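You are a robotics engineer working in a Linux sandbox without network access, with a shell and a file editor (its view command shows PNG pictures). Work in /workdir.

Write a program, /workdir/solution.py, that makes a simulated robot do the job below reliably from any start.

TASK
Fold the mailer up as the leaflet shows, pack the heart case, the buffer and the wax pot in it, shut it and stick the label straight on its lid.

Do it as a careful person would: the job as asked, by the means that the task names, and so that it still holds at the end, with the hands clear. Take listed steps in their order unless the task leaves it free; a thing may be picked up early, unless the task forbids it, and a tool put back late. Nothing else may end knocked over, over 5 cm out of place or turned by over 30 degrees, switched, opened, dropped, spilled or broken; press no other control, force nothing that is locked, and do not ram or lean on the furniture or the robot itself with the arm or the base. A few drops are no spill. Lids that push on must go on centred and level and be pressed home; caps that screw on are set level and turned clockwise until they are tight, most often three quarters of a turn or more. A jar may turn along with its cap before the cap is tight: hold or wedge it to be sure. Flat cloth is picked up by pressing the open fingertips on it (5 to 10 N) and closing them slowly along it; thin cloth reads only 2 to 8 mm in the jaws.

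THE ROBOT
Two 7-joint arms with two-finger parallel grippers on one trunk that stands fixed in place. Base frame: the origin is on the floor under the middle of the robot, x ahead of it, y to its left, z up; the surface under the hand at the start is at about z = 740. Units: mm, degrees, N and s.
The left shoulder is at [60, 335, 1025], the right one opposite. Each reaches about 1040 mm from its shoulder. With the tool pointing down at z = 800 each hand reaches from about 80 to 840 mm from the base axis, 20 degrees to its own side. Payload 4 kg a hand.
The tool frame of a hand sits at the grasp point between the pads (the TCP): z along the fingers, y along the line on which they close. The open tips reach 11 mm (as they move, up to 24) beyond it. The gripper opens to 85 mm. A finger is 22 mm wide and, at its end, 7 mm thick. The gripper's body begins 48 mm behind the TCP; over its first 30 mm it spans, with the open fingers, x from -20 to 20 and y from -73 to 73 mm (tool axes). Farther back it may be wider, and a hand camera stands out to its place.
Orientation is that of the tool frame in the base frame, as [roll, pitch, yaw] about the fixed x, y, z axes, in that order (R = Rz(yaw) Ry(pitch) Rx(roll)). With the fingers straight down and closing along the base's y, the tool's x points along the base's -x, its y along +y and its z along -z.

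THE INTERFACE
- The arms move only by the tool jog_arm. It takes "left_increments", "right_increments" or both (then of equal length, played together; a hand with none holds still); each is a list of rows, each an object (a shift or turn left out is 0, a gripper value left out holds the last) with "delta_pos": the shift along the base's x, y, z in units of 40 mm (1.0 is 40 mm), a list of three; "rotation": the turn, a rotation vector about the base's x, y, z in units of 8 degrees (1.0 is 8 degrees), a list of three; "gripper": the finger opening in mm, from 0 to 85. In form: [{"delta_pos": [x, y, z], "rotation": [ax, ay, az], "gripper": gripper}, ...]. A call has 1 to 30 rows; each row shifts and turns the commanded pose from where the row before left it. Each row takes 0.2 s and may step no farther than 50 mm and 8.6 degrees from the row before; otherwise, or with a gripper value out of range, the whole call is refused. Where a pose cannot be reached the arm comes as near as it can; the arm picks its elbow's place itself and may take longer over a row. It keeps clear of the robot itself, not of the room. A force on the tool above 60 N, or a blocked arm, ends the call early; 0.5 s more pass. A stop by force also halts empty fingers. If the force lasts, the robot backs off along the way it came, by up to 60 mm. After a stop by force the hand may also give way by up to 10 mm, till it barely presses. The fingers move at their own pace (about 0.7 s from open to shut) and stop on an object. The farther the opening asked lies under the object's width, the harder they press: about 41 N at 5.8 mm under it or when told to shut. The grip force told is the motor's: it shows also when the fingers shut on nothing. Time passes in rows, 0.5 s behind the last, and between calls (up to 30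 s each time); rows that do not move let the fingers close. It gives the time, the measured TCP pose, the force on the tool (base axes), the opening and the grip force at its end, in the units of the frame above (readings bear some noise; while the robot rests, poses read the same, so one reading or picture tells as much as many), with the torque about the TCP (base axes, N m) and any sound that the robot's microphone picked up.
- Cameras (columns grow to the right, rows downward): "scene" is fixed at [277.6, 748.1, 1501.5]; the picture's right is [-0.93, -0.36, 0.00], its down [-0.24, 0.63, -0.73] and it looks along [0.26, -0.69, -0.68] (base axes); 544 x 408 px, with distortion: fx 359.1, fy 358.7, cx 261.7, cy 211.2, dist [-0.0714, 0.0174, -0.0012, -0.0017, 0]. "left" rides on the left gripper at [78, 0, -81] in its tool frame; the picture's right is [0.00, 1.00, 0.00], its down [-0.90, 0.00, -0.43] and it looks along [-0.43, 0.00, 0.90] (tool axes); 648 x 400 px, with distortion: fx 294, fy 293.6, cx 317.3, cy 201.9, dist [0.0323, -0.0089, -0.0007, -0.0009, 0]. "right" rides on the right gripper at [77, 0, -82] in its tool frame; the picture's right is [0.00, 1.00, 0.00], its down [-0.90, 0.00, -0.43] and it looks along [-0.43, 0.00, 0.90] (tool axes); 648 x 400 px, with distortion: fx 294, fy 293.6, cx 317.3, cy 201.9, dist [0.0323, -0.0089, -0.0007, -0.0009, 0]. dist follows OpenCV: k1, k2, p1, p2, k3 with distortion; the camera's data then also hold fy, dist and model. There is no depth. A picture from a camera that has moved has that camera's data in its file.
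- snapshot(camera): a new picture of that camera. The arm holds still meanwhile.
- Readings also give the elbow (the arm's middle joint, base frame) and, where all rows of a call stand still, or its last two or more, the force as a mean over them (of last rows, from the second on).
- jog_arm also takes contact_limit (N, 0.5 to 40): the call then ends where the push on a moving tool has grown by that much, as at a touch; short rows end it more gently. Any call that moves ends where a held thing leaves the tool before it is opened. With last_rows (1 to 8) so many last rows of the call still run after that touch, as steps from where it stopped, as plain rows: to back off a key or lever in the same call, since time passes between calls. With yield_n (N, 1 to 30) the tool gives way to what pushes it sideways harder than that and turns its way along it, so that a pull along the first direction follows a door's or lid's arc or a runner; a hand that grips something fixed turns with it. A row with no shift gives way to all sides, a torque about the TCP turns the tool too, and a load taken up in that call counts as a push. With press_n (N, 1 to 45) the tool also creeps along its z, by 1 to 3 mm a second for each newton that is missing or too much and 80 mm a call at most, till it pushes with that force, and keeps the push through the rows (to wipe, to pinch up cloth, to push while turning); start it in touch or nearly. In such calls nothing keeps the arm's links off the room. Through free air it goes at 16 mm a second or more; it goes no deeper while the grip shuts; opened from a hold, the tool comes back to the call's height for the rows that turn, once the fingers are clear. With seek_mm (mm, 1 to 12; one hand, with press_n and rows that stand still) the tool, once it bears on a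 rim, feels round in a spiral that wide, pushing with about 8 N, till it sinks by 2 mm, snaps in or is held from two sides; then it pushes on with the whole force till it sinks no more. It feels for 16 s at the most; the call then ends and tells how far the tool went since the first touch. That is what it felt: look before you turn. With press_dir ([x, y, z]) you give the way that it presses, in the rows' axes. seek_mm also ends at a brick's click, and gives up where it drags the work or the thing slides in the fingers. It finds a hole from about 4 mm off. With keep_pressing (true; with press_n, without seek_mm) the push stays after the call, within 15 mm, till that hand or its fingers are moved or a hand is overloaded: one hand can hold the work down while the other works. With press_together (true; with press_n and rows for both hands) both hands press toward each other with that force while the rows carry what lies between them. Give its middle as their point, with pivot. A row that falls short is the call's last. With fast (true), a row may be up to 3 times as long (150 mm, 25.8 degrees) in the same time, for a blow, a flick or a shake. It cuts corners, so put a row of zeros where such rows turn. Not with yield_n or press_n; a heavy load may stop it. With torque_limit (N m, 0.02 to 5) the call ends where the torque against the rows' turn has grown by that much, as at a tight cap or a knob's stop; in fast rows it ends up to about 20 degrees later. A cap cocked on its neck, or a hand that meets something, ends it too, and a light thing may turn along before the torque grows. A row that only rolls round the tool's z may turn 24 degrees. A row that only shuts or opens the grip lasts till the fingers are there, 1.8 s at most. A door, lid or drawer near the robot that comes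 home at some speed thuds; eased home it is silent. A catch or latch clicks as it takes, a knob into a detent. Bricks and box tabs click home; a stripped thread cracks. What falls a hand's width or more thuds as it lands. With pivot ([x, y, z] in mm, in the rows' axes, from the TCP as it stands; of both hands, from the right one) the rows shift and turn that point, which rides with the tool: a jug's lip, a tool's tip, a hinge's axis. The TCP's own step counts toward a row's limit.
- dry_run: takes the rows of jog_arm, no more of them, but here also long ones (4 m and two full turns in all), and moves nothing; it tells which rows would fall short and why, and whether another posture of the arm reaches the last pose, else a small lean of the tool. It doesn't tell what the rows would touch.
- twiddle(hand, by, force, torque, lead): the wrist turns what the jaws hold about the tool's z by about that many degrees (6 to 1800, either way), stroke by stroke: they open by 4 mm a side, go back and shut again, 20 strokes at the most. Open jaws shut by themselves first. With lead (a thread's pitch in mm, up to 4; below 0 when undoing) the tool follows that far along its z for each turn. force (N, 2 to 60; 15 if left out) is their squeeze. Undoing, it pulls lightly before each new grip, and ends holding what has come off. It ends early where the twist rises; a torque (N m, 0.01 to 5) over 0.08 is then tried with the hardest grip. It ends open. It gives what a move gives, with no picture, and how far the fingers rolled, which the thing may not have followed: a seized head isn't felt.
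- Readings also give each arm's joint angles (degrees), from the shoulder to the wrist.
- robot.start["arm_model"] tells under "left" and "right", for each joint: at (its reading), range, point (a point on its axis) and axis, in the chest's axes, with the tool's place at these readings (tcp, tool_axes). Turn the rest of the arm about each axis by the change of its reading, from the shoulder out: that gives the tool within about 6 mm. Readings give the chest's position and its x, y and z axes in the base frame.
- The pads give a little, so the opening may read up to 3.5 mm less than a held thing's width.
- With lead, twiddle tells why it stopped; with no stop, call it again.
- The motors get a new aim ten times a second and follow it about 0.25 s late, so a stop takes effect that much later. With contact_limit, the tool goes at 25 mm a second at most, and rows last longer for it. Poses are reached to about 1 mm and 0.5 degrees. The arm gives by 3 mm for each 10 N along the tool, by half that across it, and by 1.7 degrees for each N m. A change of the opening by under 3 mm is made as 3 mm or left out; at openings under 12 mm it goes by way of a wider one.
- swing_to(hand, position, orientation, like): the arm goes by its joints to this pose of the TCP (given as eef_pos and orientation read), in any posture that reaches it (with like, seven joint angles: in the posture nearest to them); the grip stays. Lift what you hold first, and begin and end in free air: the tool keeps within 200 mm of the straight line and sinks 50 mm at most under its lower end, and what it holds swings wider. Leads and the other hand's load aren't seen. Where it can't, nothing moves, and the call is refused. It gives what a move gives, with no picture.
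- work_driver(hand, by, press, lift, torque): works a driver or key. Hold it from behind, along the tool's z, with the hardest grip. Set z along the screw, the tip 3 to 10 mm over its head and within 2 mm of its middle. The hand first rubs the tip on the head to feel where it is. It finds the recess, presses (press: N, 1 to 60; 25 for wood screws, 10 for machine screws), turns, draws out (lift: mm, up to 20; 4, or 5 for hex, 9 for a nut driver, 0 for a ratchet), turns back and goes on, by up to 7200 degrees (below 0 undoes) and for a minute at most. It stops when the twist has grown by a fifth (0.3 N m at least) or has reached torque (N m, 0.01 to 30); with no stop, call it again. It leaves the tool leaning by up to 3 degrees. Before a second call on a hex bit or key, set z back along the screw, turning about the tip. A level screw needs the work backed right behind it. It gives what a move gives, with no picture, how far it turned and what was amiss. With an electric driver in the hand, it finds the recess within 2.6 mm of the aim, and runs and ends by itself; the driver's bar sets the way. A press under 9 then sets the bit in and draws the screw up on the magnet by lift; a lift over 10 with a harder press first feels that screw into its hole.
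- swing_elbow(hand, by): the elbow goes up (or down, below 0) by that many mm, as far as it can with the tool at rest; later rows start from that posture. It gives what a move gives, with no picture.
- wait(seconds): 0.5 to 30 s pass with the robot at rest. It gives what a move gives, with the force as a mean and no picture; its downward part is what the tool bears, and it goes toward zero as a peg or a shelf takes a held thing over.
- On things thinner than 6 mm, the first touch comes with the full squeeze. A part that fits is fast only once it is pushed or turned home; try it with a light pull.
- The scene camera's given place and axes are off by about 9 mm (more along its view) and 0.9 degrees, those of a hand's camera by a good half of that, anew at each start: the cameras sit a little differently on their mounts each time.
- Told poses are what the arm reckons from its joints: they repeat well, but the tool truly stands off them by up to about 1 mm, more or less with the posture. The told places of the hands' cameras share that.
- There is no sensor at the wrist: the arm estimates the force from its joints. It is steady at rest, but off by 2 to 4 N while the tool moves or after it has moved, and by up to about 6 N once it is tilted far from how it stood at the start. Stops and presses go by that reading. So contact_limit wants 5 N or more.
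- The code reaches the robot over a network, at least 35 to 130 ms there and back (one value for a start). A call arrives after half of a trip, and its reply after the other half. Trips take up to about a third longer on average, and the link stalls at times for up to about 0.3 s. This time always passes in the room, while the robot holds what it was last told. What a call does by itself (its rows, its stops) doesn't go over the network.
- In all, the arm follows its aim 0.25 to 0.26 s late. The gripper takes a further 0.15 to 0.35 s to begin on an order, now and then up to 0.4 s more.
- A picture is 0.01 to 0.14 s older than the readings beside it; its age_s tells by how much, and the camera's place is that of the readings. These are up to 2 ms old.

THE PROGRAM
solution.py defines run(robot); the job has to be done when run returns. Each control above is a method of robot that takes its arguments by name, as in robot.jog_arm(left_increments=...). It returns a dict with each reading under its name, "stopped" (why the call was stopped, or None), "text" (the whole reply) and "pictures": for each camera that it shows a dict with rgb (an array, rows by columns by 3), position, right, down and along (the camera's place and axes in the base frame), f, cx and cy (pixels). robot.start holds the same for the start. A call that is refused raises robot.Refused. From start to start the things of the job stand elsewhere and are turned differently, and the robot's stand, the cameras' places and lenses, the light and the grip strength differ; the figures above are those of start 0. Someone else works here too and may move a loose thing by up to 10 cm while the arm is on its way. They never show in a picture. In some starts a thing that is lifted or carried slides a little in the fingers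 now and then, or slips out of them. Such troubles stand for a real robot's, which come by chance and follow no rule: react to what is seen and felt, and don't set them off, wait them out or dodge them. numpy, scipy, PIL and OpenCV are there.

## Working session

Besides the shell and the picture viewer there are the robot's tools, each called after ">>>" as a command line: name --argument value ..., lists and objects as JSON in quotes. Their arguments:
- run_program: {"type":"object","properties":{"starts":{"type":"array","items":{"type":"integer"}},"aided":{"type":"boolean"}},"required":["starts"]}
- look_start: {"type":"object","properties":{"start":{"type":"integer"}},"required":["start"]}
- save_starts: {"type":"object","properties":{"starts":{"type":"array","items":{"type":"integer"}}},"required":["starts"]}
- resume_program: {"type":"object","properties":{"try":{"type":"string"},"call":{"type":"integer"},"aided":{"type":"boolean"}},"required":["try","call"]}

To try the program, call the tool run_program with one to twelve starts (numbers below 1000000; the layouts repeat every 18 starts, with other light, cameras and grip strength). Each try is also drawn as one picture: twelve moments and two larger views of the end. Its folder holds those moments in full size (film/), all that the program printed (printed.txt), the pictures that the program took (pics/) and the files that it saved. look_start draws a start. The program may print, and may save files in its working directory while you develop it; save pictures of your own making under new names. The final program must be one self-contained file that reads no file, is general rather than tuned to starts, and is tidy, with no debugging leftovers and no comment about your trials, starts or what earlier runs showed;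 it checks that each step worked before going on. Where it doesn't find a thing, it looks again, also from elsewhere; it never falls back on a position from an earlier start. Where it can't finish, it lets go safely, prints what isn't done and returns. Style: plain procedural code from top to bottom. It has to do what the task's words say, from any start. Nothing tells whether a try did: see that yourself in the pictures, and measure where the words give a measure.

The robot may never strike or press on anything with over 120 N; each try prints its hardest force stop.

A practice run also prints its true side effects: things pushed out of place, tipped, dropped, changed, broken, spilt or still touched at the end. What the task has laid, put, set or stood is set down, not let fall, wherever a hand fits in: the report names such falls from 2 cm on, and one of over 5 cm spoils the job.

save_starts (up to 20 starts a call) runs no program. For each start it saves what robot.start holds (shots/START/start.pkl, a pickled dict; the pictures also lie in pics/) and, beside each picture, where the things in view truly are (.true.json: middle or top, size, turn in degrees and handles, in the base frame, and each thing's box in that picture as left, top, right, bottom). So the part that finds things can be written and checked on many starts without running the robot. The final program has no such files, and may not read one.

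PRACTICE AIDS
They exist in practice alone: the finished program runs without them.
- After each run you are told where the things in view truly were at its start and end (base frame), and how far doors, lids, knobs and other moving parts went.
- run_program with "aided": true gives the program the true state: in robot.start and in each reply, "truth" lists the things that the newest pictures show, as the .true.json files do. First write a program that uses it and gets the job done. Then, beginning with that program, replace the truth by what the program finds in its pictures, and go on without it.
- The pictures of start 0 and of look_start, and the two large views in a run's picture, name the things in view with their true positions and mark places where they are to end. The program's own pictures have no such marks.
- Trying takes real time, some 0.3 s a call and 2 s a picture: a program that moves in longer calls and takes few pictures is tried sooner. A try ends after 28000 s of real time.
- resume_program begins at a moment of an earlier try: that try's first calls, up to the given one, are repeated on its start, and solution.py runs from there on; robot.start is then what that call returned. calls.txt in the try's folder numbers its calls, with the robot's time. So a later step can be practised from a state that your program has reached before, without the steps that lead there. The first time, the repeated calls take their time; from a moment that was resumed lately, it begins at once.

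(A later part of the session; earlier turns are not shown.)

View /tmp/x0.png

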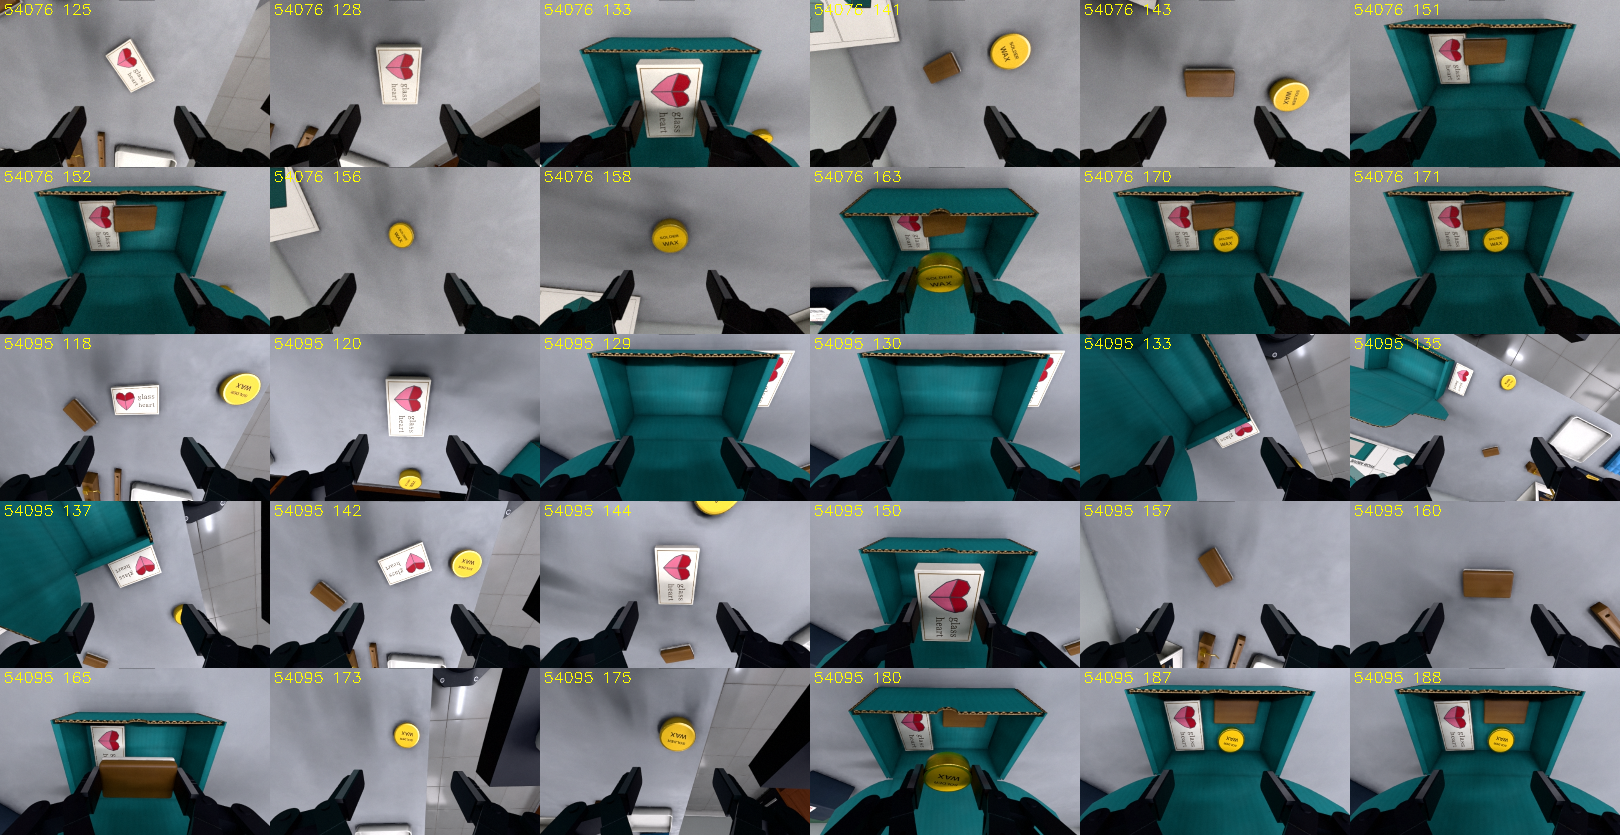

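>>> run_program --starts '[54228,54247,54266,54285,54304,54323,720002,720023,720043,720065,720086,720107]'

```text
start 54228: the program ran to its end; ended at 443 s after 220 calls; force stops 0; side effects: none; picture: runs/107_start54228/film.png
truly, at the start (base frame, mm): mailer middle [462.0, 100.0, 741.0], turned -115.0 degrees; heart case middle [490.0, 559.0, 748.0], turned 96.0 degrees; mailer inside top [466.0, 98.0, 743.0], turned -115.0 degrees; buffer middle [626.0, 394.0, 748.0], turned -102.0 degrees; wax pot middle [709.0, 294.0, 748.0], turned -2.0 degrees; label middle [567.0, -284.0, 815.0], turned -74.0 degrees; mailer right lid wing middle [587.0, -85.0, 741.0], turned to 0.0 degrees (shut 90.0, open 0.0); mailer right back ear middle [497.0, -51.0, 741.0], turned to 0.0 degrees (shut 90.0, open 0.0); mailer right outer wall middle [405.0, -24.0, 741.0], turned to -0.0 degrees (shut 90.0, open 0.0); label feeder middle [603.0, -274.0, 777.0], turned -74.0 degrees; mailer lid middle [636.0, 19.0, 741.0], turned to -0.0 degrees (shut 90.0, open 0.0); mailer right wall top middle [387.0, -61.0, 741.0], turned to 0.0 degrees (shut 90.0, open 0.0); mailer back wall middle [550.0, 59.0, 741.0], turned to -0.0 degrees (shut 90.0, open 0.0); mailer right inner wall middle [370.0, -97.0, 741.0], turned to 0.0 degrees (shut 90.0, open 0.0); mailer tuck flap middle [718.0, -20.0, 741.0], turned to -0.0 degrees (shut 90.0, open 0.0); mailer right front ear middle [325.0, 30.0, 741.0], turned to -0.0 degrees (shut 90.0, open 0.0)
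truly, at the end (base frame, mm): mailer middle [427.0, 108.0, 741.0], turned -90.0 degrees; label middle [426.0, 86.0, 816.0], turned -90.0 degrees; mailer right wall top middle [427.0, 13.0, 816.0], turned to 93.3 degrees (shut 90.0, open 0.0); mailer left wall top middle [427.0, 204.0, 816.0], turned to 93.6 degrees (shut 90.0, open 0.0); mailer lid middle [428.0, 108.0, 814.0], turned to 91.5 degrees (shut 90.0, open 0.0); mailer right lid wing middle [429.0, 26.0, 787.0], turned to 99.7 degrees (shut 90.0, open 0.0); mailer right inner wall middle [427.0, 17.0, 779.0], turned to 86.1 degrees (shut 90.0, open 0.0); mailer right front ear middle [395.0, 13.0, 778.0], turned to 89.5 degrees (shut 90.0, open 0.0); mailer right outer wall middle [427.0, 10.0, 779.0], turned to 89.7 degrees (shut 90.0, open 0.0); mailer left outer wall middle [427.0, 207.0, 779.0], turned to 89.7 degrees (shut 90.0, open 0.0); mailer front wall middle [368.0, 108.0, 779.0], turned to 89.4 degrees (shut 90.0, open 0.0); mailer tuck flap middle [371.0, 108.0, 778.0], turned to 88.2 degrees (shut 90.0, open 0.0); mailer left inner wall middle [427.0, 200.0, 779.0], turned to 85.8 degrees (shut 90.0, open 0.0); mailer back wall middle [486.0, 109.0, 779.0], turned to 90.8 degrees (shut 90.0, open 0.0); label feeder middle [603.0, -274.0, 777.0], turned -74.0 degrees
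truly, parts that move: mailer right lid wing turns from 90 (shut) to 0 (open) degrees: 0 at the start, -0.4 to 172 on the way, 99.7 at the end; mailer right back ear turns from 90 (shut) to 0 (open) degrees: 0 at the start, -1 to 158 on the way, 89.5 at the end; mailer right outer wall turns from 90 (shut) to 0 (open) degrees: -0 at the start, -0 to 90.4 on the way, 89.7 at the end; mailer lid turns from 90 (shut) to 0 (open) degrees: -0 at the start, -3.4 to 91.5 on the way, 91.5 at the end; mailer right wall top turns from 90 (shut) to 0 (open) degrees: 0 at the start, -0.1 to 95.1 on the way, 93.3 at the end; mailer back wall turns from 90 (shut) to 0 (open) degrees: -0 at the start, -0 to 91 on the way, 90.8 at the end; mailer right inner wall turns from 90 (shut) to 0 (open) degrees: 0 at the start, 0 to 110.4 on the way, 86.1 at the end; mailer tuck flap turns from 90 (shut) to 0 (open) degrees: -0 at the start, -0.1 to 112.6 on the way, 88.2 at the end
The mailer is folded, packed, shut and labelled.

start 54247: the program ran to its end; ended at 457 s after 227 calls; force stops 0; side effects: none; picture: runs/107_start54247/film.png
truly, at the start (base frame, mm): mailer middle [501.0, 104.0, 741.0], turned -103.0 degrees; heart case middle [423.0, 348.0, 748.0], turned 77.0 degrees; mailer inside top [504.0, 103.0, 743.0], turned -103.0 degrees; buffer middle [671.0, 303.0, 748.0], turned 166.0 degrees; wax pot middle [589.0, 429.0, 748.0], turned -111.0 degrees; label middle [558.0, -302.0, 815.0], turned -62.0 degrees; mailer right wall top middle [462.0, -69.0, 741.0], turned to 0.0 degrees (shut 90.0, open 0.0); mailer right outer wall middle [471.0, -29.0, 741.0], turned to -0.0 degrees (shut 90.0, open 0.0); mailer right inner wall middle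 [453.0, -108.0, 741.0], turned to 0.0 degrees (shut 90.0, open 0.0); mailer right front ear middle [381.0, 6.0, 741.0], turned to -0.0 degrees (shut 90.0, open 0.0); mailer right back ear middle [567.0, -36.0, 741.0], turned to 0.0 degrees (shut 90.0, open 0.0); mailer left inner wall middle [548.0, 316.0, 741.0], turned to 0.0 degrees (shut 90.0, open 0.0); mailer front wall middle [407.0, 125.0, 741.0], turned to -0.0 degrees (shut 90.0, open 0.0); mailer left wall top middle [539.0, 276.0, 741.0], turned to 0.0 degrees (shut 90.0, open 0.0); mailer back wall middle [595.0, 83.0, 741.0], turned to -0.0 degrees (shut 90.0, open 0.0); mailer left front ear middle [434.0, 243.0, 741.0], turned to -0.0 degrees (shut 90.0, open 0.0)
truly, at the end (base frame, mm): mailer middle [450.0, 112.0, 741.0], turned -94.0 degrees; label middle [450.0, 90.0, 816.0], turned -95.0 degrees; mailer right wall top middle [443.0, 17.0, 816.0], turned to 91.8 degrees (shut 90.0, open 0.0); mailer left wall top middle [456.0, 207.0, 816.0], turned to 93.0 degrees (shut 90.0, open 0.0); mailer lid middle [450.0, 112.0, 814.0], turned to 91.5 degrees (shut 90.0, open 0.0); mailer right lid wing middle [446.0, 30.0, 787.0], turned to 99.9 degrees (shut 90.0, open 0.0); mailer right inner wall middle [444.0, 21.0, 779.0], turned to 87.6 degrees (shut 90.0, open 0.0); mailer right front ear middle [411.0, 19.0, 778.0], turned to 89.5 degrees (shut 90.0, open 0.0); mailer right outer wall middle [443.0, 13.0, 779.0], turned to 89.6 degrees (shut 90.0, open 0.0); mailer left lid wing middle [458.0, 194.0, 787.0], turned to 99.7 degrees (shut 90.0, open 0.0); mailer left outer wall middle [457.0, 210.0, 779.0], turned to 89.7 degrees (shut 90.0, open 0.0); mailer left inner wall middle [456.0,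 203.0, 779.0], turned to 86.5 degrees (shut 90.0, open 0.0); mailer front wall middle [391.0, 116.0, 779.0], turned to 89.4 degrees (shut 90.0, open 0.0); mailer tuck flap middle [394.0, 116.0, 778.0], turned to 88.2 degrees (shut 90.0, open 0.0); mailer back wall middle [508.0, 108.0, 779.0], turned to 90.8 degrees (shut 90.0, open 0.0); label feeder middle [591.0, -284.0, 777.0], turned -62.0 degrees
truly, parts that move: mailer right wall top turns from 90 (shut) to 0 (open) degrees: 0 at the start, -0.1 to 95.6 on the way, 91.8 at the end; mailer right outer wall turns from 90 (shut) to 0 (open) degrees: -0 at the start, -0 to 90.4 on the way, 89.6 at the end; mailer right inner wall turns from 90 (shut) to 0 (open) degrees: 0 at the start, 0 to 110.4 on the way, 87.6 at the end; mailer right front ear turns from 90 (shut) to 0 (open) degrees: -0 at the start, -41.6 to 153.9 on the way, 89.5 at the end; mailer right back ear turns from 90 (shut) to 0 (open) degrees: 0 at the start, -1.3 to 157.2 on the way, 89.5 at the end; mailer left inner wall turns from 90 (shut) to 0 (open) degrees: 0 at the start, 0 to 111.1 on the way, 86.5 at the end; mailer front wall turns from 90 (shut) to 0 (open) degrees: -0 at the start, -0 to 150.4 on the way, 89.4 at the end; mailer left wall top turns from 90 (shut) to 0 (open) degrees: 0 at the start, 0 to 99 on the way, 93 at the end
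The mailer is folded, packed, shut and labelled.

start 54266: the program ran to its end; ended at 488 s after 257 calls; force stops 0; side effects: none; picture: runs/107_start54266/film.png
truly, at the start (base frame, mm): mailer middle [467.0, 4.0, 741.0], turned -124.0 degrees; heart case middle [407.0, 350.0, 748.0], turned -125.0 degrees; mailer inside top [470.0, 2.0, 743.0], turned -124.0 degrees; buffer middle [324.0, 171.0, 748.0], turned -177.0 degrees; wax pot middle [527.0, 344.0, 748.0], turned 81.0 degrees; label middle [370.0, -426.0, 815.0], turned -90.0 degrees; mailer back wall middle [548.0, -49.0, 741.0], turned to -0.0 degrees (shut 90.0, open 0.0); mailer right back ear middle [479.0, -150.0, 741.0], turned to 0.0 degrees (shut 90.0, open 0.0); mailer lid middle [627.0, -102.0, 741.0], turned to -0.0 degrees (shut 90.0, open 0.0); mailer right lid wing middle [563.0, -197.0, 741.0], turned to 0.0 degrees (shut 90.0, open 0.0); mailer right outer wall middle [392.0, -109.0, 741.0], turned to -0.0 degrees (shut 90.0, open 0.0); mailer left back ear middle [613.0, 53.0, 741.0], turned to 0.0 degrees (shut 90.0, open 0.0); mailer left lid wing middle [690.0, -6.0, 741.0], turned to 0.0 degrees (shut 90.0, open 0.0); mailer right wall top middle [369.0, -143.0, 741.0], turned to 0.0 degrees (shut 90.0, open 0.0); mailer tuck flap middle [703.0, -152.0, 741.0], turned to -0.0 degrees (shut 90.0, open 0.0); mailer left outer wall middle [542.0, 117.0, 741.0], turned to -0.0 degrees (shut 90.0, open 0.0)
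truly, at the end (base frame, mm): mailer middle [450.0, 109.0, 741.0], turned -90.0 degrees; label middle [449.0, 87.0, 816.0], turned -90.0 degrees; mailer right wall top middle [451.0, 14.0, 816.0], turned to 93.7 degrees (shut 90.0, open 0.0); mailer lid middle [450.0, 109.0, 814.0], turned to 91.5 degrees (shut 90.0, open 0.0); mailer left wall top middle [449.0, 204.0, 816.0], turned to 92.6 degrees (shut 90.0, open 0.0); mailer right lid wing middle [452.0, 27.0, 787.0], turned to 99.8 degrees (shut 90.0, open 0.0); mailer right front ear middle [418.0, 14.0, 778.0], turned to 89.5 degrees (shut 90.0, open 0.0); mailer right inner wall middle [451.0, 18.0, 779.0], turned to 85.7 degrees (shut 90.0, open 0.0); mailer right outer wall middle [451.0, 11.0, 779.0], turned to 89.7 degrees (shut 90.0, open 0.0); mailer front wall middle [391.0, 109.0, 779.0], turned to 89.4 degrees (shut 90.0, open 0.0); mailer tuck flap middle [394.0, 109.0, 778.0], turned to 88.2 degrees (shut 90.0, open 0.0); mailer left outer wall middle [449.0, 208.0, 779.0], turned to 89.6 degrees (shut 90.0, open 0.0); mailer left back ear middle [481.0, 204.0, 777.0], turned to 89.5 degrees (shut 90.0, open 0.0); mailer left inner wall middle [449.0, 200.0, 779.0], turned to 86.8 degrees (shut 90.0, open 0.0); mailer back wall middle [508.0, 109.0, 779.0], turned to 90.8 degrees (shut 90.0, open 0.0); brass hook middle [577.0, 565.0, 774.0], turned -90.0 degrees
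truly, parts that move: mailer back wall turns from 90 (shut) to 0 (open) degrees: -0 at the start, -0 to 91 on the way, 90.8 at the end; mailer right back ear turns from 90 (shut) to 0 (open) degrees: 0 at the start, -1.2 to 157.3 on the way, 89.5 at the end; mailer lid turns from 90 (shut) to 0 (open) degrees: -0 at the start, -2.5 to 91.5 on the way, 91.5 at the end; mailer right lid wing turns from 90 (shut) to 0 (open) degrees: 0 at the start, -1.2 to 172 on the way, 99.8 at the end; mailer right outer wall turns from 90 (shut) to 0 (open) degrees: -0 at the start, -0 to 90.4 on the way, 89.7 at the end; mailer left back ear turns from 90 (shut) to 0 (open) degrees: 0 at the start, -0.1 to 158.1 on the way, 89.5 at the end; mailer left lid wing turns from 90 (shut) to 0 (open) degrees: 0 at the start, -1.3 to 172 on the way, 98.6 at the end; mailer right wall top turns from 90 (shut) to 0 (open) degrees: 0 at the start, -0.1 to 94 on the way, 93.7 at the end
The mailer is folded, packed, shut and labelled.

start 54285: the program ran to its end; ended at 454 s after 236 calls; force stops 0; side effects: none; picture: runs/107_start54285/film.png
truly, at the start (base frame, mm): mailer middle [562.0, -40.0, 741.0], turned -89.0 degrees; heart case middle [664.0, 262.0, 748.0], turned 109.0 degrees; mailer inside top [566.0, -40.0, 743.0], turned -89.0 degrees; buffer middle [498.0, 335.0, 748.0], turned 53.0 degrees; wax pot middle [674.0, 163.0, 748.0], turned 108.0 degrees; label middle [736.0, -352.0, 815.0], turned -81.0 degrees; mailer right outer wall middle [564.0, -176.0, 741.0], turned to -0.0 degrees (shut 90.0, open 0.0); mailer right front ear middle [468.0, -163.0, 741.0], turned to -0.0 degrees (shut 90.0, open 0.0); mailer right wall top middle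 [564.0, -217.0, 741.0], turned to 0.0 degrees (shut 90.0, open 0.0); mailer left inner wall middle [558.0, 177.0, 742.0], turned to 0.0 degrees (shut 90.0, open 0.0); mailer left wall top middle [559.0, 137.0, 741.0], turned to 0.0 degrees (shut 90.0, open 0.0); mailer right inner wall middle [565.0, -257.0, 741.0], turned to 0.0 degrees (shut 90.0, open 0.0); mailer front wall middle [465.0, -42.0, 741.0], turned to 0.0 degrees (shut 90.0, open 0.0); mailer right back ear middle [659.0, -160.0, 741.0], turned to -0.0 degrees (shut 90.0, open 0.0); mailer left outer wall middle [560.0, 96.0, 741.0], turned to -0.0 degrees (shut 90.0, open 0.0); mailer left front ear middle [465.0, 80.0, 742.0], turned to -0.0 degrees (shut 90.0, open 0.0)
truly, at the end (base frame, mm): mailer middle [515.0, -21.0, 741.0], turned -90.0 degrees; label middle [513.0, -42.0, 816.0], turned -91.0 degrees; mailer lid middle [515.0, -21.0, 814.0], turned to 91.5 degrees (shut 90.0, open 0.0); mailer left wall top middle [515.0, 75.0, 816.0], turned to 90.8 degrees (shut 90.0, open 0.0); mailer right wall top middle [514.0, -116.0, 816.0], turned to 91.1 degrees (shut 90.0, open 0.0); mailer right lid wing middle [516.0, -103.0, 787.0], turned to 100.0 degrees (shut 90.0, open 0.0); mailer left lid wing middle [517.0, 62.0, 787.0], turned to 99.4 degrees (shut 90.0, open 0.0); mailer front wall middle [455.0, -20.0, 779.0], turned to 89.4 degrees (shut 90.0, open 0.0); mailer tuck flap middle [458.0, -20.0, 778.0], turned to 88.2 degrees (shut 90.0, open 0.0); mailer left outer wall middle [515.0, 78.0, 779.0], turned to 89.6 degrees (shut 90.0, open 0.0); mailer right front ear middle [482.0, -116.0, 778.0], turned to 89.5 degrees (shut 90.0, open 0.0); mailer right inner wall middle [514.0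, -112.0, 779.0], turned to 88.3 degrees (shut 90.0, open 0.0); mailer left inner wall middle [515.0, 71.0, 779.0], turned to 88.6 degrees (shut 90.0, open 0.0); mailer right outer wall middle [514.0, -119.0, 779.0], turned to 89.6 degrees (shut 90.0, open 0.0); mailer back wall middle [573.0, -21.0, 779.0], turned to 90.8 degrees (shut 90.0, open 0.0); label feeder middle [773.0, -347.0, 777.0], turned -81.0 degrees
truly, parts that move: mailer right outer wall turns from 90 (shut) to 0 (open) degrees: -0 at the start, -0 to 90.4 on the way, 89.6 at the end; mailer right front ear turns from 90 (shut) to 0 (open) degrees: -0 at the start, -38.3 to 155.2 on the way, 89.5 at the end; mailer right wall top turns from 90 (shut) to 0 (open) degrees: 0 at the start, -0.2 to 92.7 on the way, 91.1 at the end; mailer left inner wall turns from 90 (shut) to 0 (open) degrees: 0 at the start, 0 to 110 on the way, 88.6 at the end; mailer left wall top turns from 90 (shut) to 0 (open) degrees: 0 at the start, 0 to 99.5 on the way, 90.8 at the end; mailer right inner wall turns from 90 (shut) to 0 (open) degrees: 0 at the start, 0 to 109.6 on the way, 88.3 at the end; mailer front wall turns from 90 (shut) to 0 (open) degrees: 0 at the start, 0 to 149.6 on the way, 89.4 at the end; mailer right back ear turns from 90 (shut) to 0 (open) degrees: -0 at the start, -1 to 157.7 on the way, 89.5 at the end
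The mailer is folded, packed, shut and labelled.

start 54304: the program ran to its end; ended at 442 s after 229 calls; force stops 0; side effects: none; picture: runs/107_start54304/film.png
truly, at the start (base frame, mm): mailer middle [539.0, -30.0, 741.0], turned -73.0 degrees; heart case middle [522.0, 350.0, 748.0], turned -141.0 degrees; mailer inside top [542.0, -29.0, 743.0], turned -73.0 degrees; buffer middle [605.0, 214.0, 748.0], turned 3.0 degrees; wax pot middle [664.0, 337.0, 748.0], turned -120.0 degrees; label middle [701.0, -362.0, 815.0], turned -79.0 degrees; mailer right front ear middle [482.0, -174.0, 741.0], turned to -0.0 degrees (shut 90.0, open 0.0); mailer right outer wall middle [578.0, -161.0, 741.0], turned to -0.0 degrees (shut 90.0, open 0.0); mailer right wall top middle [589.0, -200.0, 741.0], turned to 0.0 degrees (shut 90.0, open 0.0); mailer left inner wall middle [476.0, 177.0, 741.0], turned to 0.0 degrees (shut 90.0, open 0.0); mailer right inner wall middle [601.0, -238.0, 741.0], turned to 0.0 degrees (shut 90.0, open 0.0); mailer front wall middle [446.0, -58.0, 741.0], turned to -0.0 degrees (shut 90.0, open 0.0); mailer left wall top middle [488.0, 139.0, 741.0], turned to 0.0 degrees (shut 90.0, open 0.0); mailer right back ear middle [665.0, -119.0, 741.0], turned to 0.0 degrees (shut 90.0, open 0.0); mailer left outer wall middle [500.0, 100.0, 741.0], turned to -0.0 degrees (shut 90.0, open 0.0); mailer back wall middle [631.0, -3.0, 741.0], turned to -0.0 degrees (shut 90.0, open 0.0)
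truly, at the end (base frame, mm): mailer middle [489.0, -18.0, 741.0], turned -90.0 degrees; label middle [489.0, -38.0, 816.0], turned -90.0 degrees; mailer lid middle [490.0, -18.0, 814.0], turned to 91.5 degrees (shut 90.0, open 0.0); mailer left wall top middle [489.0, 77.0, 816.0], turned to 91.2 degrees (shut 90.0, open 0.0); mailer right wall top middle [489.0, -114.0, 816.0], turned to 91.5 degrees (shut 90.0, open 0.0); mailer right lid wing middle [491.0, -101.0, 787.0], turned to 99.7 degrees (shut 90.0, open 0.0); mailer left lid wing middle [491.0, 64.0, 787.0], turned to 99.6 degrees (shut 90.0, open 0.0); mailer left outer wall middle [489.0, 80.0, 779.0], turned to 89.6 degrees (shut 90.0, open 0.0); mailer front wall middle [430.0, -18.0, 779.0], turned to 89.4 degrees (shut 90.0, open 0.0); mailer tuck flap middle [433.0, -18.0, 778.0], turned to 88.2 degrees (shut 90.0, open 0.0); mailer left inner wall middle [489.0, 73.0, 779.0], turned to 88.3 degrees (shut 90.0, open 0.0); mailer right inner wall middle [489.0, -110.0, 779.0], turned to 88.0 degrees (shut 90.0, open 0.0); mailer right front ear middle [457.0, -114.0, 778.0], turned to 89.5 degrees (shut 90.0, open 0.0); mailer right outer wall middle [489.0, -117.0, 779.0], turned to 89.6 degrees (shut 90.0, open 0.0); mailer back wall middle [548.0, -18.0, 779.0], turned to 90.8 degrees (shut 90.0, open 0.0); label feeder middle [738.0, -355.0, 777.0], turned -79.0 degrees
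truly, parts that move: mailer right front ear turns from 90 (shut) to 0 (open) degrees: -0 at the start, -44.8 to 151.4 on the way, 89.5 at the end; mailer right outer wall turns from 90 (shut) to 0 (open) degrees: -0 at the start, -0.1 to 90.4 on the way, 89.6 at the end; mailer right wall top turns from 90 (shut) to 0 (open) degrees: 0 at the start, -0.2 to 95.4 on the way, 91.5 at the end; mailer left inner wall turns from 90 (shut) to 0 (open) degrees: 0 at the start, 0 to 110.3 on the way, 88.3 at the end; mailer right inner wall turns from 90 (shut) to 0 (open) degrees: 0 at the start, 0 to 109.2 on the way, 88 at the end; mailer front wall turns from 90 (shut) to 0 (open) degrees: -0 at the start, -0 to 151.3 on the way, 89.4 at the end; mailer left wall top turns from 90 (shut) to 0 (open) degrees: 0 at the start, 0 to 99.5 on the way, 91.2 at the end; mailer right back ear turns from 90 (shut) to 0 (open) degrees: 0 at the start, -1 to 158.7 on the way, 89.5 at the end
The mailer is folded, packed, shut and labelled.

start 54323: the program ran to its end; ended at 473 s after 228 calls; force stops 0; side effects: none; picture: runs/107_start54323/film.png
truly, at the start (base frame, mm): mailer middle [481.0, 146.0, 741.0], turned -110.0 degrees; heart case middle [584.0, 468.0, 748.0], turned 149.0 degrees; mailer inside top [485.0, 144.0, 743.0], turned -110.0 degrees; buffer middle [710.0, 369.0, 748.0], turned 37.0 degrees; wax pot middle [467.0, 424.0, 748.0], turned -141.0 degrees; label middle [668.0, -149.0, 815.0], turned -114.0 degrees; mailer right wall top middle [422.0, -21.0, 741.0], turned to 0.0 degrees (shut 90.0, open 0.0); mailer right outer wall middle [436.0, 17.0, 741.0], turned to -0.0 degrees (shut 90.0, open 0.0); mailer right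 inner wall middle [408.0, -59.0, 741.0], turned to 0.0 degrees (shut 90.0, open 0.0); mailer right front ear middle [351.0, 63.0, 741.0], turned to -0.0 degrees (shut 90.0, open 0.0); mailer left inner wall middle [554.0, 350.0, 741.0], turned to 0.0 degrees (shut 90.0, open 0.0); mailer right back ear middle [530.0, -1.0, 741.0], turned to 0.0 degrees (shut 90.0, open 0.0); brass hook middle [677.0, 715.0, 774.0], turned -90.0 degrees; brass upright middle [695.0, 770.0, 847.0], turned -90.0 degrees; mailer front wall middle [390.0, 178.0, 741.0], turned to -0.0 degrees (shut 90.0, open 0.0); oak cross bar middle [615.0, 750.0, 748.0], turned -90.0 degrees
truly, at the end (base frame, mm): mailer middle [463.0, 137.0, 741.0], turned -90.0 degrees; label middle [461.0, 116.0, 816.0], turned -91.0 degrees; mailer right wall top middle [463.0, 42.0, 816.0], turned to 91.2 degrees (shut 90.0, open 0.0); mailer left wall top middle [463.0, 232.0, 816.0], turned to 91.5 degrees (shut 90.0, open 0.0); mailer lid middle [463.0, 137.0, 814.0], turned to 91.5 degrees (shut 90.0, open 0.0); mailer right lid wing middle [465.0, 55.0, 787.0], turned to 99.9 degrees (shut 90.0, open 0.0); mailer right front ear middle [430.0, 42.0, 778.0], turned to 89.5 degrees (shut 90.0, open 0.0); mailer right inner wall middle [463.0, 46.0, 779.0], turned to 88.3 degrees (shut 90.0, open 0.0); mailer right outer wall middle [463.0, 38.0, 779.0], turned to 89.6 degrees (shut 90.0, open 0.0); mailer left lid wing middle [465.0, 219.0, 787.0], turned to 100.0 degrees (shut 90.0, open 0.0); mailer front wall middle [404.0, 137.0, 779.0], turned to 89.4 degrees (shut 90.0, open 0.0); mailer tuck flap middle [407.0, 137.0, 778.0], turned to 88.2 degrees (shut 90.0, open 0.0); mailer left outer wall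 middle [463.0, 236.0, 779.0], turned to 89.6 degrees (shut 90.0, open 0.0); mailer left inner wall middle [463.0, 228.0, 779.0], turned to 88.0 degrees (shut 90.0, open 0.0); mailer left back ear middle [495.0, 232.0, 777.0], turned to 89.5 degrees (shut 90.0, open 0.0); mailer back wall middle [521.0, 137.0, 779.0], turned to 90.8 degrees (shut 90.0, open 0.0)
truly, parts that move: mailer right wall top turns from 90 (shut) to 0 (open) degrees: 0 at the start, -0.1 to 93 on the way, 91.2 at the end; mailer right outer wall turns from 90 (shut) to 0 (open) degrees: -0 at the start, -0.4 to 90.4 on the way, 89.6 at the end; mailer right inner wall turns from 90 (shut) to 0 (open) degrees: 0 at the start, 0 to 110.7 on the way, 88.3 at the end; mailer right front ear turns from 90 (shut) to 0 (open) degrees: -0 at the start, -39.8 to 154.1 on the way, 89.5 at the end; mailer left inner wall turns from 90 (shut) to 0 (open) degrees: 0 at the start, 0 to 110.9 on the way, 88 at the end; mailer right back ear turns from 90 (shut) to 0 (open) degrees: 0 at the start, -1.1 to 157.8 on the way, 89.5 at the end; mailer front wall turns from 90 (shut) to 0 (open) degrees: -0 at the start, -0 to 150 on the way, 89.4 at the end; mailer left front ear turns from 90 (shut) to 0 (open) degrees: -0 at the start, -39.8 to 156 on the way, 89.5 at the end
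The mailer is folded, packed, shut and labelled.

start 720002: the program ran to its end; ended at 448 s after 225 calls; force stops 0; side effects: none; picture: runs/107_start720002/film.png
truly, at the start (base frame, mm): mailer middle [528.0, -87.0, 742.0], turned -125.0 degrees; heart case middle [661.0, 343.0, 748.0], turned -104.0 degrees; mailer inside top [532.0, -89.0, 743.0], turned -125.0 degrees; buffer middle [494.0, 338.0, 748.0], turned 61.0 degrees; wax pot middle [576.0, 239.0, 748.0], turned -113.0 degrees; label middle [596.0, -393.0, 815.0], turned -104.0 degrees; mailer right back ear middle [537.0, -241.0, 742.0], turned to -0.0 degrees (shut 90.0, open 0.0); mailer right outer wall middle [451.0, -199.0, 742.0], turned to -0.0 degrees (shut 90.0, open 0.0); mailer right wall top middle [427.0, -232.0, 741.0], turned to 0.0 degrees (shut 90.0, open 0.0); mailer right inner wall middle [405.0, -266.0, 741.0], turned to 0.0 degrees (shut 90.0, open 0.0); mailer back wall middle [608.0, -142.0, 742.0], turned to 0.0 degrees (shut 90.0, open 0.0); mailer right lid wing middle [620.0, -291.0, 741.0], turned to -0.0 degrees (shut 90.0, open 0.0); mailer right front ear middle [381.0, -133.0, 742.0], turned to -0.0 degrees (shut 90.0, open 0.0); label feeder middle [632.0, -402.0, 777.0], turned -104.0 degrees; mailer lid middle [686.0, -196.0, 742.0], turned to -0.0 degrees (shut 90.0, open 0.0); mailer front wall middle [449.0, -32.0, 742.0], turned to -0.0 degrees (shut 90.0, open 0.0)
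truly, at the end (base frame, mm): mailer middle [480.0, 19.0, 741.0], turned -94.0 degrees; label middle [478.0, 0.0, 816.0], turned -94.0 degrees; mailer lid middle [480.0, 19.0, 814.0], turned to 91.5 degrees (shut 90.0, open 0.0); mailer right wall top middle [473.0, -76.0, 816.0], turned to 93.2 degrees (shut 90.0, open 0.0); mailer left wall top middle [487.0, 114.0, 816.0], turned to 92.8 degrees (shut 90.0, open 0.0); mailer right lid wing middle [476.0, -63.0, 787.0], turned to 100.0 degrees (shut 90.0, open 0.0); mailer right inner wall middle [473.0, -72.0, 779.0], turned to 86.2 degrees (shut 90.0, open 0.0); mailer front wall middle [421.0, 23.0, 779.0], turned to 89.4 degrees (shut 90.0, open 0.0); mailer tuck flap middle [424.0, 23.0, 778.0], turned to 88.2 degrees (shut 90.0, open 0.0); mailer right front ear middle [440.0, -73.0, 778.0], turned to 89.5 degrees (shut 90.0, open 0.0); mailer right outer wall middle [472.0, -79.0, 779.0], turned to 89.7 degrees (shut 90.0, open 0.0); mailer left outer wall middle [487.0, 117.0, 779.0], turned to 89.7 degrees (shut 90.0, open 0.0); mailer left inner wall middle [487.0, 110.0, 779.0], turned to 86.6 degrees (shut 90.0, open 0.0); mailer back wall middle [538.0, 15.0, 779.0], turned to 90.8 degrees (shut 90.0, open 0.0)
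truly, parts that move: mailer right back ear turns from 90 (shut) to 0 (open) degrees: -0 at the start, -0.9 to 157.7 on the way, 89.5 at the end; mailer right outer wall turns from 90 (shut) to 0 (open) degrees: -0 at the start, -0 to 90.4 on the way, 89.7 at the end; mailer right wall top turns from 90 (shut) to 0 (open) degrees: 0 at the start, -0.1 to 94.3 on the way, 93.2 at the end; mailer right inner wall turns from 90 (shut) to 0 (open) degrees: 0 at the start, 0 to 110.2 on the way, 86.2 at the end; mailer back wall turns from 90 (shut) to 0 (open) degrees: 0 at the start, -0.2 to 90.9 on the way, 90.8 at the end; mailer right lid wing turns from 90 (shut) to 0 (open) degrees: -0 at the start, -1.5 to 172 on the way, 100 at the end; mailer right front ear turns from 90 (shut) to 0 (open) degrees: -0 at the start, -27.9 to 155 on the way, 89.5 at the end; mailer lid turns from 90 (shut) to 0 (open) degrees: -0 at the start, -3.5 to 91.5 on the way, 91.5 at the end
The mailer is folded, packed, shut and labelled.

start 720023: the program ran to its end; ended at 466 s after 221 calls; force stops 0; side effects: none; picture: runs/107_start720023/film.png
truly, at the start (base frame, mm): mailer middle [488.0, 28.0, 741.0], turned -68.0 degrees; heart case middle [530.0, 355.0, 748.0], turned -172.0 degrees; mailer inside top [492.0, 30.0, 743.0], turned -68.0 degrees; buffer middle [654.0, 406.0, 748.0], turned -48.0 degrees; wax pot middle [362.0, 319.0, 748.0], turned -11.0 degrees; label middle [629.0, -342.0, 815.0], turned -52.0 degrees; mailer right outer wall middle [538.0, -98.0, 741.0], turned to -0.0 degrees (shut 90.0, open 0.0); mailer right wall top middle [553.0, -136.0, 741.0], turned to 0.0 degrees (shut 90.0, open 0.0); mailer right inner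 wall middle [568.0, -174.0, 741.0], turned to 0.0 degrees (shut 90.0, open 0.0); mailer right front ear middle [444.0, -120.0, 741.0], turned to -0.0 degrees (shut 90.0, open 0.0); mailer right back ear middle [621.0, -50.0, 741.0], turned to 0.0 degrees (shut 90.0, open 0.0); mailer left inner wall middle [408.0, 230.0, 741.0], turned to 0.0 degrees (shut 90.0, open 0.0); mailer front wall middle [398.0, -7.0, 741.0], turned to -0.0 degrees (shut 90.0, open 0.0); mailer back wall middle [578.0, 64.0, 741.0], turned to -0.0 degrees (shut 90.0, open 0.0); mailer left wall top middle [423.0, 193.0, 741.0], turned to 0.0 degrees (shut 90.0, open 0.0); label feeder middle [658.0, -319.0, 777.0], turned -52.0 degrees
truly, at the end (base frame, mm): mailer middle [445.0, 32.0, 741.0], turned -90.0 degrees; label middle [446.0, 11.0, 816.0], turned -91.0 degrees; mailer left wall top middle [445.0, 127.0, 816.0], turned to 92.6 degrees (shut 90.0, open 0.0); mailer lid middle [445.0, 32.0, 814.0], turned to 91.5 degrees (shut 90.0, open 0.0); mailer right wall top middle [445.0, -63.0, 816.0], turned to 91.3 degrees (shut 90.0, open 0.0); mailer right lid wing middle [447.0, -50.0, 787.0], turned to 99.9 degrees (shut 90.0, open 0.0); mailer left lid wing middle [447.0, 114.0, 787.0], turned to 99.6 degrees (shut 90.0, open 0.0); mailer left outer wall middle [445.0, 131.0, 779.0], turned to 89.7 degrees (shut 90.0, open 0.0); mailer right inner wall middle [445.0, -59.0, 779.0], turned to 88.2 degrees (shut 90.0, open 0.0); mailer left inner wall middle [445.0, 123.0, 779.0], turned to 86.9 degrees (shut 90.0, open 0.0); mailer right front ear middle [412.0, -63.0, 778.0], turned to 89.5 degrees (shut 90.0, open 0.0); mailer front wall middle [386.0, 32.0, 779.0], turned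 to 89.4 degrees (shut 90.0, open 0.0); mailer right outer wall middle [445.0, -66.0, 779.0], turned to 89.6 degrees (shut 90.0, open 0.0); mailer tuck flap middle [389.0, 32.0, 778.0], turned to 88.2 degrees (shut 90.0, open 0.0); mailer back wall middle [503.0, 32.0, 779.0], turned to 90.8 degrees (shut 90.0, open 0.0); label feeder middle [656.0, -320.0, 777.0], turned -51.0 degrees
truly, parts that move: mailer right outer wall turns from 90 (shut) to 0 (open) degrees: -0 at the start, -0 to 90.4 on the way, 89.6 at the end; mailer right wall top turns from 90 (shut) to 0 (open) degrees: 0 at the start, -0.1 to 97.6 on the way, 91.3 at the end; mailer right inner wall turns from 90 (shut) to 0 (open) degrees: 0 at the start, 0 to 110 on the way, 88.2 at the end; mailer right front ear turns from 90 (shut) to 0 (open) degrees: -0 at the start, -48 to 155.8 on the way, 89.5 at the end; mailer right back ear turns from 90 (shut) to 0 (open) degrees: 0 at the start, -1 to 155.9 on the way, 89.5 at the end; mailer left inner wall turns from 90 (shut) to 0 (open) degrees: 0 at the start, 0 to 110 on the way, 86.9 at the end; mailer front wall turns from 90 (shut) to 0 (open) degrees: -0 at the start, -0 to 152.1 on the way, 89.4 at the end; mailer back wall turns from 90 (shut) to 0 (open) degrees: -0 at the start, -0 to 91 on the way, 90.8 at the end
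The mailer is folded, packed, shut and labelled.

start 720043: the program ran to its end; ended at 458 s after 238 calls; force stops 0; side effects: none; picture: runs/107_start720043/film.png
truly, at the start (base frame, mm): mailer middle [548.0, -105.0, 741.0], turned -71.0 degrees; heart case middle [576.0, 351.0, 748.0], turned -28.0 degrees; mailer inside top [552.0, -104.0, 743.0], turned -71.0 degrees; buffer middle [800.0, 144.0, 748.0], turned -54.0 degrees; wax pot middle [762.0, 273.0, 748.0], turned -68.0 degrees; label middle [677.0, -445.0, 815.0], turned -103.0 degrees; mailer front wall middle [457.0, -136.0, 741.0], turned to -0.0 degrees (shut 90.0, open 0.0); mailer right front ear middle [496.0, -251.0, 741.0], turned to -0.0 degrees (shut 90.0, open 0.0); mailer left inner wall middle [479.0, 100.0, 741.0], turned to 0.0 degrees (shut 90.0, open 0.0); mailer left front ear middle [419.0, -21.0, 741.0], turned to -0.0 degrees (shut 90.0, open 0.0); mailer left wall top middle [492.0, 62.0, 741.0], turned to 0.0 degrees (shut 90.0, open 0.0); mailer right outer wall middle [591.0, -234.0, 741.0], turned to -0.0 degrees (shut 90.0, open 0.0); mailer left outer wall middle [505.0, 24.0, 741.0], turned to -0.0 degrees (shut 90.0, open 0.0); mailer right wall top middle [604.0, -273.0, 741.0], turned to 0.0 degrees (shut 90.0, open 0.0); mailer left back ear middle [599.0, 40.0, 741.0], turned to 0.0 degrees (shut 90.0, open 0.0); mailer back wall middle [639.0, -75.0, 741.0], turned to -0.0 degrees (shut 90.0, open 0.0)
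truly, at the end (base frame, mm): mailer middle [501.0, -35.0, 741.0], turned -86.0 degrees; label middle [500.0, -54.0, 816.0], turned -86.0 degrees; mailer lid middle [501.0, -35.0, 814.0], turned to 91.5 degrees (shut 90.0, open 0.0); mailer left wall top middle [494.0, 60.0, 817.0], turned to 89.8 degrees (shut 90.0, open 0.0); mailer right wall top middle [508.0, -130.0, 816.0], turned to 90.4 degrees (shut 90.0, open 0.0); mailer right lid wing middle [509.0, -117.0, 787.0], turned to 99.7 degrees (shut 90.0, open 0.0); mailer front wall middle [441.0, -39.0, 779.0], turned to 89.4 degrees (shut 90.0, open 0.0); mailer tuck flap middle [445.0, -39.0, 778.0], turned to 88.2 degrees (shut 90.0, open 0.0); mailer left lid wing middle [497.0, 47.0, 787.0], turned to 99.7 degrees (shut 90.0, open 0.0); mailer left outer wall middle [494.0, 64.0, 779.0], turned to 89.6 degrees (shut 90.0, open 0.0); mailer left inner wall middle [494.0, 56.0, 780.0], turned to 89.6 degrees (shut 90.0, open 0.0); mailer right front ear middle [475.0, -132.0, 778.0], turned to 89.5 degrees (shut 90.0, open 0.0); mailer right inner wall middle [507.0, -126.0, 780.0], turned to 89.0 degrees (shut 90.0, open 0.0); mailer right outer wall middle [508.0, -133.0, 779.0], turned to 89.6 degrees (shut 90.0, open 0.0); mailer back wall middle [559.0, -31.0, 779.0], turned to 90.8 degrees (shut 90.0, open 0.0)
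truly, parts that move: mailer front wall turns from 90 (shut) to 0 (open) degrees: -0 at the start, -0 to 151.5 on the way, 89.4 at the end; mailer right front ear turns from 90 (shut) to 0 (open) degrees: -0 at the start, -45.8 to 156.9 on the way, 89.5 at the end; mailer left inner wall turns from 90 (shut) to 0 (open) degrees: 0 at the start, 0 to 110.6 on the way, 89.6 at the end; mailer left front ear turns from 90 (shut) to 0 (open) degrees: -0 at the start, -45.8 to 159.4 on the way, 89.5 at the end; mailer left wall top turns from 90 (shut) to 0 (open) degrees: 0 at the start, 0 to 98.3 on the way, 89.8 at the end; mailer right outer wall turns from 90 (shut) to 0 (open) degrees: -0 at the start, -0 to 90.4 on the way, 89.6 at the end; mailer left outer wall turns from 90 (shut) to 0 (open) degrees: -0 at the start, -0 to 90.3 on the way, 89.6 at the end; mailer right wall top turns from 90 (shut) to 0 (open) degrees: 0 at the start, -0.2 to 96.1 on the way, 90.4 at the end
The mailer is folded, packed, shut and labelled.

start 720065: the program ran to its end; ended at 456 s after 227 calls; force stops 0; side effects: none; picture: runs/107_start720065/film.png
truly, at the start (base frame, mm): mailer middle [575.0, 140.0, 741.0], turned -86.0 degrees; heart case middle [709.0, 449.0, 748.0], turned -174.0 degrees; mailer inside top [579.0, 140.0, 743.0], turned -86.0 degrees; buffer middle [457.0, 309.0, 748.0], turned -162.0 degrees; wax pot middle [548.0, 467.0, 748.0], turned 55.0 degrees; label middle [782.0, -227.0, 815.0], turned -116.0 degrees; mailer right front ear middle [489.0, 12.0, 741.0], turned to -0.0 degrees (shut 90.0, open 0.0); mailer front wall middle [479.0, 133.0, 741.0], turned to -0.0 degrees (shut 90.0, open 0.0); mailer left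 inner wall middle [559.0, 356.0, 741.0], turned to 0.0 degrees (shut 90.0, open 0.0); mailer right outer wall middle [585.0, 4.0, 741.0], turned to -0.0 degrees (shut 90.0, open 0.0); mailer right wall top middle [588.0, -37.0, 741.0], turned to 0.0 degrees (shut 90.0, open 0.0); mailer right inner wall middle [591.0, -77.0, 741.0], turned to 0.0 degrees (shut 90.0, open 0.0); mailer left wall top middle [562.0, 316.0, 741.0], turned to 0.0 degrees (shut 90.0, open 0.0); mailer left outer wall middle [565.0, 275.0, 741.0], turned to -0.0 degrees (shut 90.0, open 0.0); mailer left front ear middle [471.0, 254.0, 741.0], turned to -0.0 degrees (shut 90.0, open 0.0); mailer right back ear middle [679.0, 25.0, 741.0], turned to 0.0 degrees (shut 90.0, open 0.0)
truly, at the end (base frame, mm): mailer middle [526.0, 109.0, 741.0], turned -82.0 degrees; label middle [527.0, 89.0, 816.0], turned -83.0 degrees; mailer right wall top middle [539.0, 15.0, 817.0], turned to 89.2 degrees (shut 90.0, open 0.0); mailer left wall top middle [513.0, 203.0, 816.0], turned to 91.1 degrees (shut 90.0, open 0.0); mailer lid middle [527.0, 109.0, 814.0], turned to 91.5 degrees (shut 90.0, open 0.0); mailer right lid wing middle [540.0, 28.0, 787.0], turned to 99.7 degrees (shut 90.0, open 0.0); mailer right front ear middle [507.0, 10.0, 778.0], turned to 89.5 degrees (shut 90.0, open 0.0); mailer front wall middle [467.0, 101.0, 779.0], turned to 89.4 degrees (shut 90.0, open 0.0); mailer right inner wall middle [539.0, 18.0, 780.0], turned to 90.3 degrees (shut 90.0, open 0.0); mailer tuck flap middle [470.0, 101.0, 778.0], turned to 88.2 degrees (shut 90.0, open 0.0); mailer right outer wall middle [540.0, 11.0, 779.0], turned to 89.6 degrees (shut 90.0, open 0.0); mailer left outer wall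 middle [513.0, 206.0, 779.0], turned to 89.6 degrees (shut 90.0, open 0.0); mailer left inner wall middle [514.0, 199.0, 779.0], turned to 88.3 degrees (shut 90.0, open 0.0); mailer back wall middle [584.0, 117.0, 779.0], turned to 90.8 degrees (shut 90.0, open 0.0)
truly, parts that move: mailer right front ear turns from 90 (shut) to 0 (open) degrees: -0 at the start, -30.4 to 154.9 on the way, 89.5 at the end; mailer front wall turns from 90 (shut) to 0 (open) degrees: -0 at the start, -0 to 147.8 on the way, 89.4 at the end; mailer left inner wall turns from 90 (shut) to 0 (open) degrees: 0 at the start, -0.1 to 100.5 on the way, 88.3 at the end; mailer right outer wall turns from 90 (shut) to 0 (open) degrees: -0 at the start, -0.4 to 90.4 on the way, 89.6 at the end; mailer right wall top turns from 90 (shut) to 0 (open) degrees: 0 at the start, -0.1 to 91.4 on the way, 89.2 at the end; mailer right inner wall turns from 90 (shut) to 0 (open) degrees: 0 at the start, 0 to 111.2 on the way, 90.3 at the end; mailer left wall top turns from 90 (shut) to 0 (open) degrees: 0 at the start, 0 to 98.9 on the way, 91.1 at the end; mailer left outer wall turns from 90 (shut) to 0 (open) degrees: -0 at the start, -0 to 90.3 on the way, 89.6 at the end
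The mailer is folded, packed, shut and labelled.

start 720086: the program ran to its end; ended at 463 s after 246 calls; force stops 0; side effects: none; picture: runs/107_start720086/film.png
truly, at the start (base frame, mm): mailer middle [467.0, 4.0, 741.0], turned -123.0 degrees; heart case middle [407.0, 350.0, 748.0], turned -125.0 degrees; mailer inside top [470.0, 2.0, 743.0], turned -123.0 degrees; buffer middle [324.0, 171.0, 748.0], turned -177.0 degrees; wax pot middle [527.0, 344.0, 748.0], turned 81.0 degrees; label middle [370.0, -426.0, 815.0], turned -90.0 degrees; mailer right back ear middle [479.0, -150.0, 741.0], turned to 0.0 degrees (shut 90.0, open 0.0); mailer right outer wall middle [392.0, -109.0, 741.0], turned to -0.0 degrees (shut 90.0, open 0.0); mailer right wall top middle [369.0, -143.0, 741.0], turned to 0.0 degrees (shut 90.0, open 0.0); mailer right inner wall middle [347.0, -177.0, 741.0], turned to 0.0 degrees (shut 90.0, open 0.0); mailer back wall middle [548.0, -49.0, 741.0], turned to -0.0 degrees (shut 90.0, open 0.0); mailer right lid wing middle [563.0, -197.0, 741.0], turned to 0.0 degrees (shut 90.0, open 0.0); mailer right front ear middle [321.0, -45.0, 741.0], turned to -0.0 degrees (shut 90.0, open 0.0); mailer left front ear middle [455.0, 158.0, 741.0], turned to -0.0 degrees (shut 90.0, open 0.0); mailer lid middle [627.0, -102.0, 741.0], turned to -0.0 degrees (shut 90.0, open 0.0); mailer left inner wall middle [587.0, 185.0, 741.0], turned to 0.0 degrees (shut 90.0, open 0.0)
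truly, at the end (base frame, mm): mailer middle [449.0, 109.0, 741.0], turned -89.0 degrees; label middle [446.0, 87.0, 816.0], turned -89.0 degrees; mailer right wall top middle [451.0, 14.0, 817.0], turned to 88.4 degrees (shut 90.0, open 0.0); mailer lid middle [449.0, 109.0, 814.0], turned to 91.5 degrees (shut 90.0, open 0.0); mailer left wall top middle [447.0, 204.0, 816.0], turned to 92.0 degrees (shut 90.0, open 0.0); mailer right lid wing middle [452.0, 27.0, 787.0], turned to 99.6 degrees (shut 90.0, open 0.0); mailer right inner wall middle [451.0, 18.0, 780.0], turned to 91.0 degrees (shut 90.0, open 0.0); mailer right front ear middle [418.0, 13.0, 778.0], turned to 89.5 degrees (shut 90.0, open 0.0); mailer right outer wall middle [451.0, 11.0, 779.0], turned to 89.6 degrees (shut 90.0, open 0.0); mailer front wall middle [389.0, 108.0, 779.0], turned to 89.4 degrees (shut 90.0, open 0.0); mailer tuck flap middle [392.0, 108.0, 778.0], turned to 88.2 degrees (shut 90.0, open 0.0); mailer left outer wall middle [447.0, 208.0, 779.0], turned to 89.6 degrees (shut 90.0, open 0.0); mailer left inner wall middle [447.0, 200.0, 779.0], turned to 87.4 degrees (shut 90.0, open 0.0); mailer back wall middle [507.0, 110.0, 779.0], turned to 90.9 degrees (shut 90.0, open 0.0); oak cross bar middle [515.0, 600.0, 748.0], turned -90.0 degrees; white tray middle [390.0, 640.0, 752.0], turned -90.0 degrees
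truly, parts that move: mailer right back ear turns from 90 (shut) to 0 (open) degrees: 0 at the start, -1 to 154.7 on the way, 89.5 at the end; mailer right outer wall turns from 90 (shut) to 0 (open) degrees: -0 at the start, -0 to 90.4 on the way, 89.6 at the end; mailer right wall top turns from 90 (shut) to 0 (open) degrees: 0 at the start, -0.2 to 91.2 on the way, 88.4 at the end; mailer right inner wall turns from 90 (shut) to 0 (open) degrees: 0 at the start, 0 to 110.3 on the way, 91 at the end; mailer back wall turns from 90 (shut) to 0 (open) degrees: -0 at the start, -0 to 91 on the way, 90.9 at the end; mailer right lid wing turns from 90 (shut) to 0 (open) degrees: 0 at the start, 0 to 172 on the way, 99.6 at the end; mailer right front ear turns from 90 (shut) to 0 (open) degrees: -0 at the start, -40.5 to 154.2 on the way, 89.5 at the end; mailer left front ear turns from 90 (shut) to 0 (open) degrees: -0 at the start, -40.5 to 155.2 on the way, 89.5 at the end
The mailer is folded, packed, shut and labelled.

start 720107: the program ran to its end; ended at 474 s after 231 calls; force stops 0; side effects: none; picture: runs/107_start720107/film.png
truly, at the start (base frame, mm): mailer middle [481.0, 145.0, 741.0], turned -110.0 degrees; heart case middle [584.0, 468.0, 748.0], turned 149.0 degrees; mailer inside top [485.0, 144.0, 743.0], turned -110.0 degrees; buffer middle [711.0, 368.0, 748.0], turned 37.0 degrees; wax pot middle [467.0, 424.0, 748.0], turned -141.0 degrees; label middle [668.0, -149.0, 815.0], turned -114.0 degrees; mailer right wall top middle [422.0, -21.0, 741.0], turned to 0.0 degrees (shut 90.0, open 0.0); mailer right outer wall middle [436.0, 17.0, 741.0], turned to -0.0 degrees (shut 90.0, open 0.0); mailer right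 inner wall middle [408.0, -59.0, 741.0], turned to 0.0 degrees (shut 90.0, open 0.0); mailer right back ear middle [530.0, -1.0, 741.0], turned to 0.0 degrees (shut 90.0, open 0.0); mailer right front ear middle [351.0, 63.0, 741.0], turned to -0.0 degrees (shut 90.0, open 0.0); mailer right lid wing middle [623.0, -27.0, 741.0], turned to 0.0 degrees (shut 90.0, open 0.0); mailer back wall middle [572.0, 113.0, 741.0], turned to -0.0 degrees (shut 90.0, open 0.0); mailer left inner wall middle [554.0, 350.0, 741.0], turned to 0.0 degrees (shut 90.0, open 0.0); mailer front wall middle [390.0, 178.0, 741.0], turned to -0.0 degrees (shut 90.0, open 0.0); mailer lid middle [662.0, 81.0, 741.0], turned to -0.0 degrees (shut 90.0, open 0.0)
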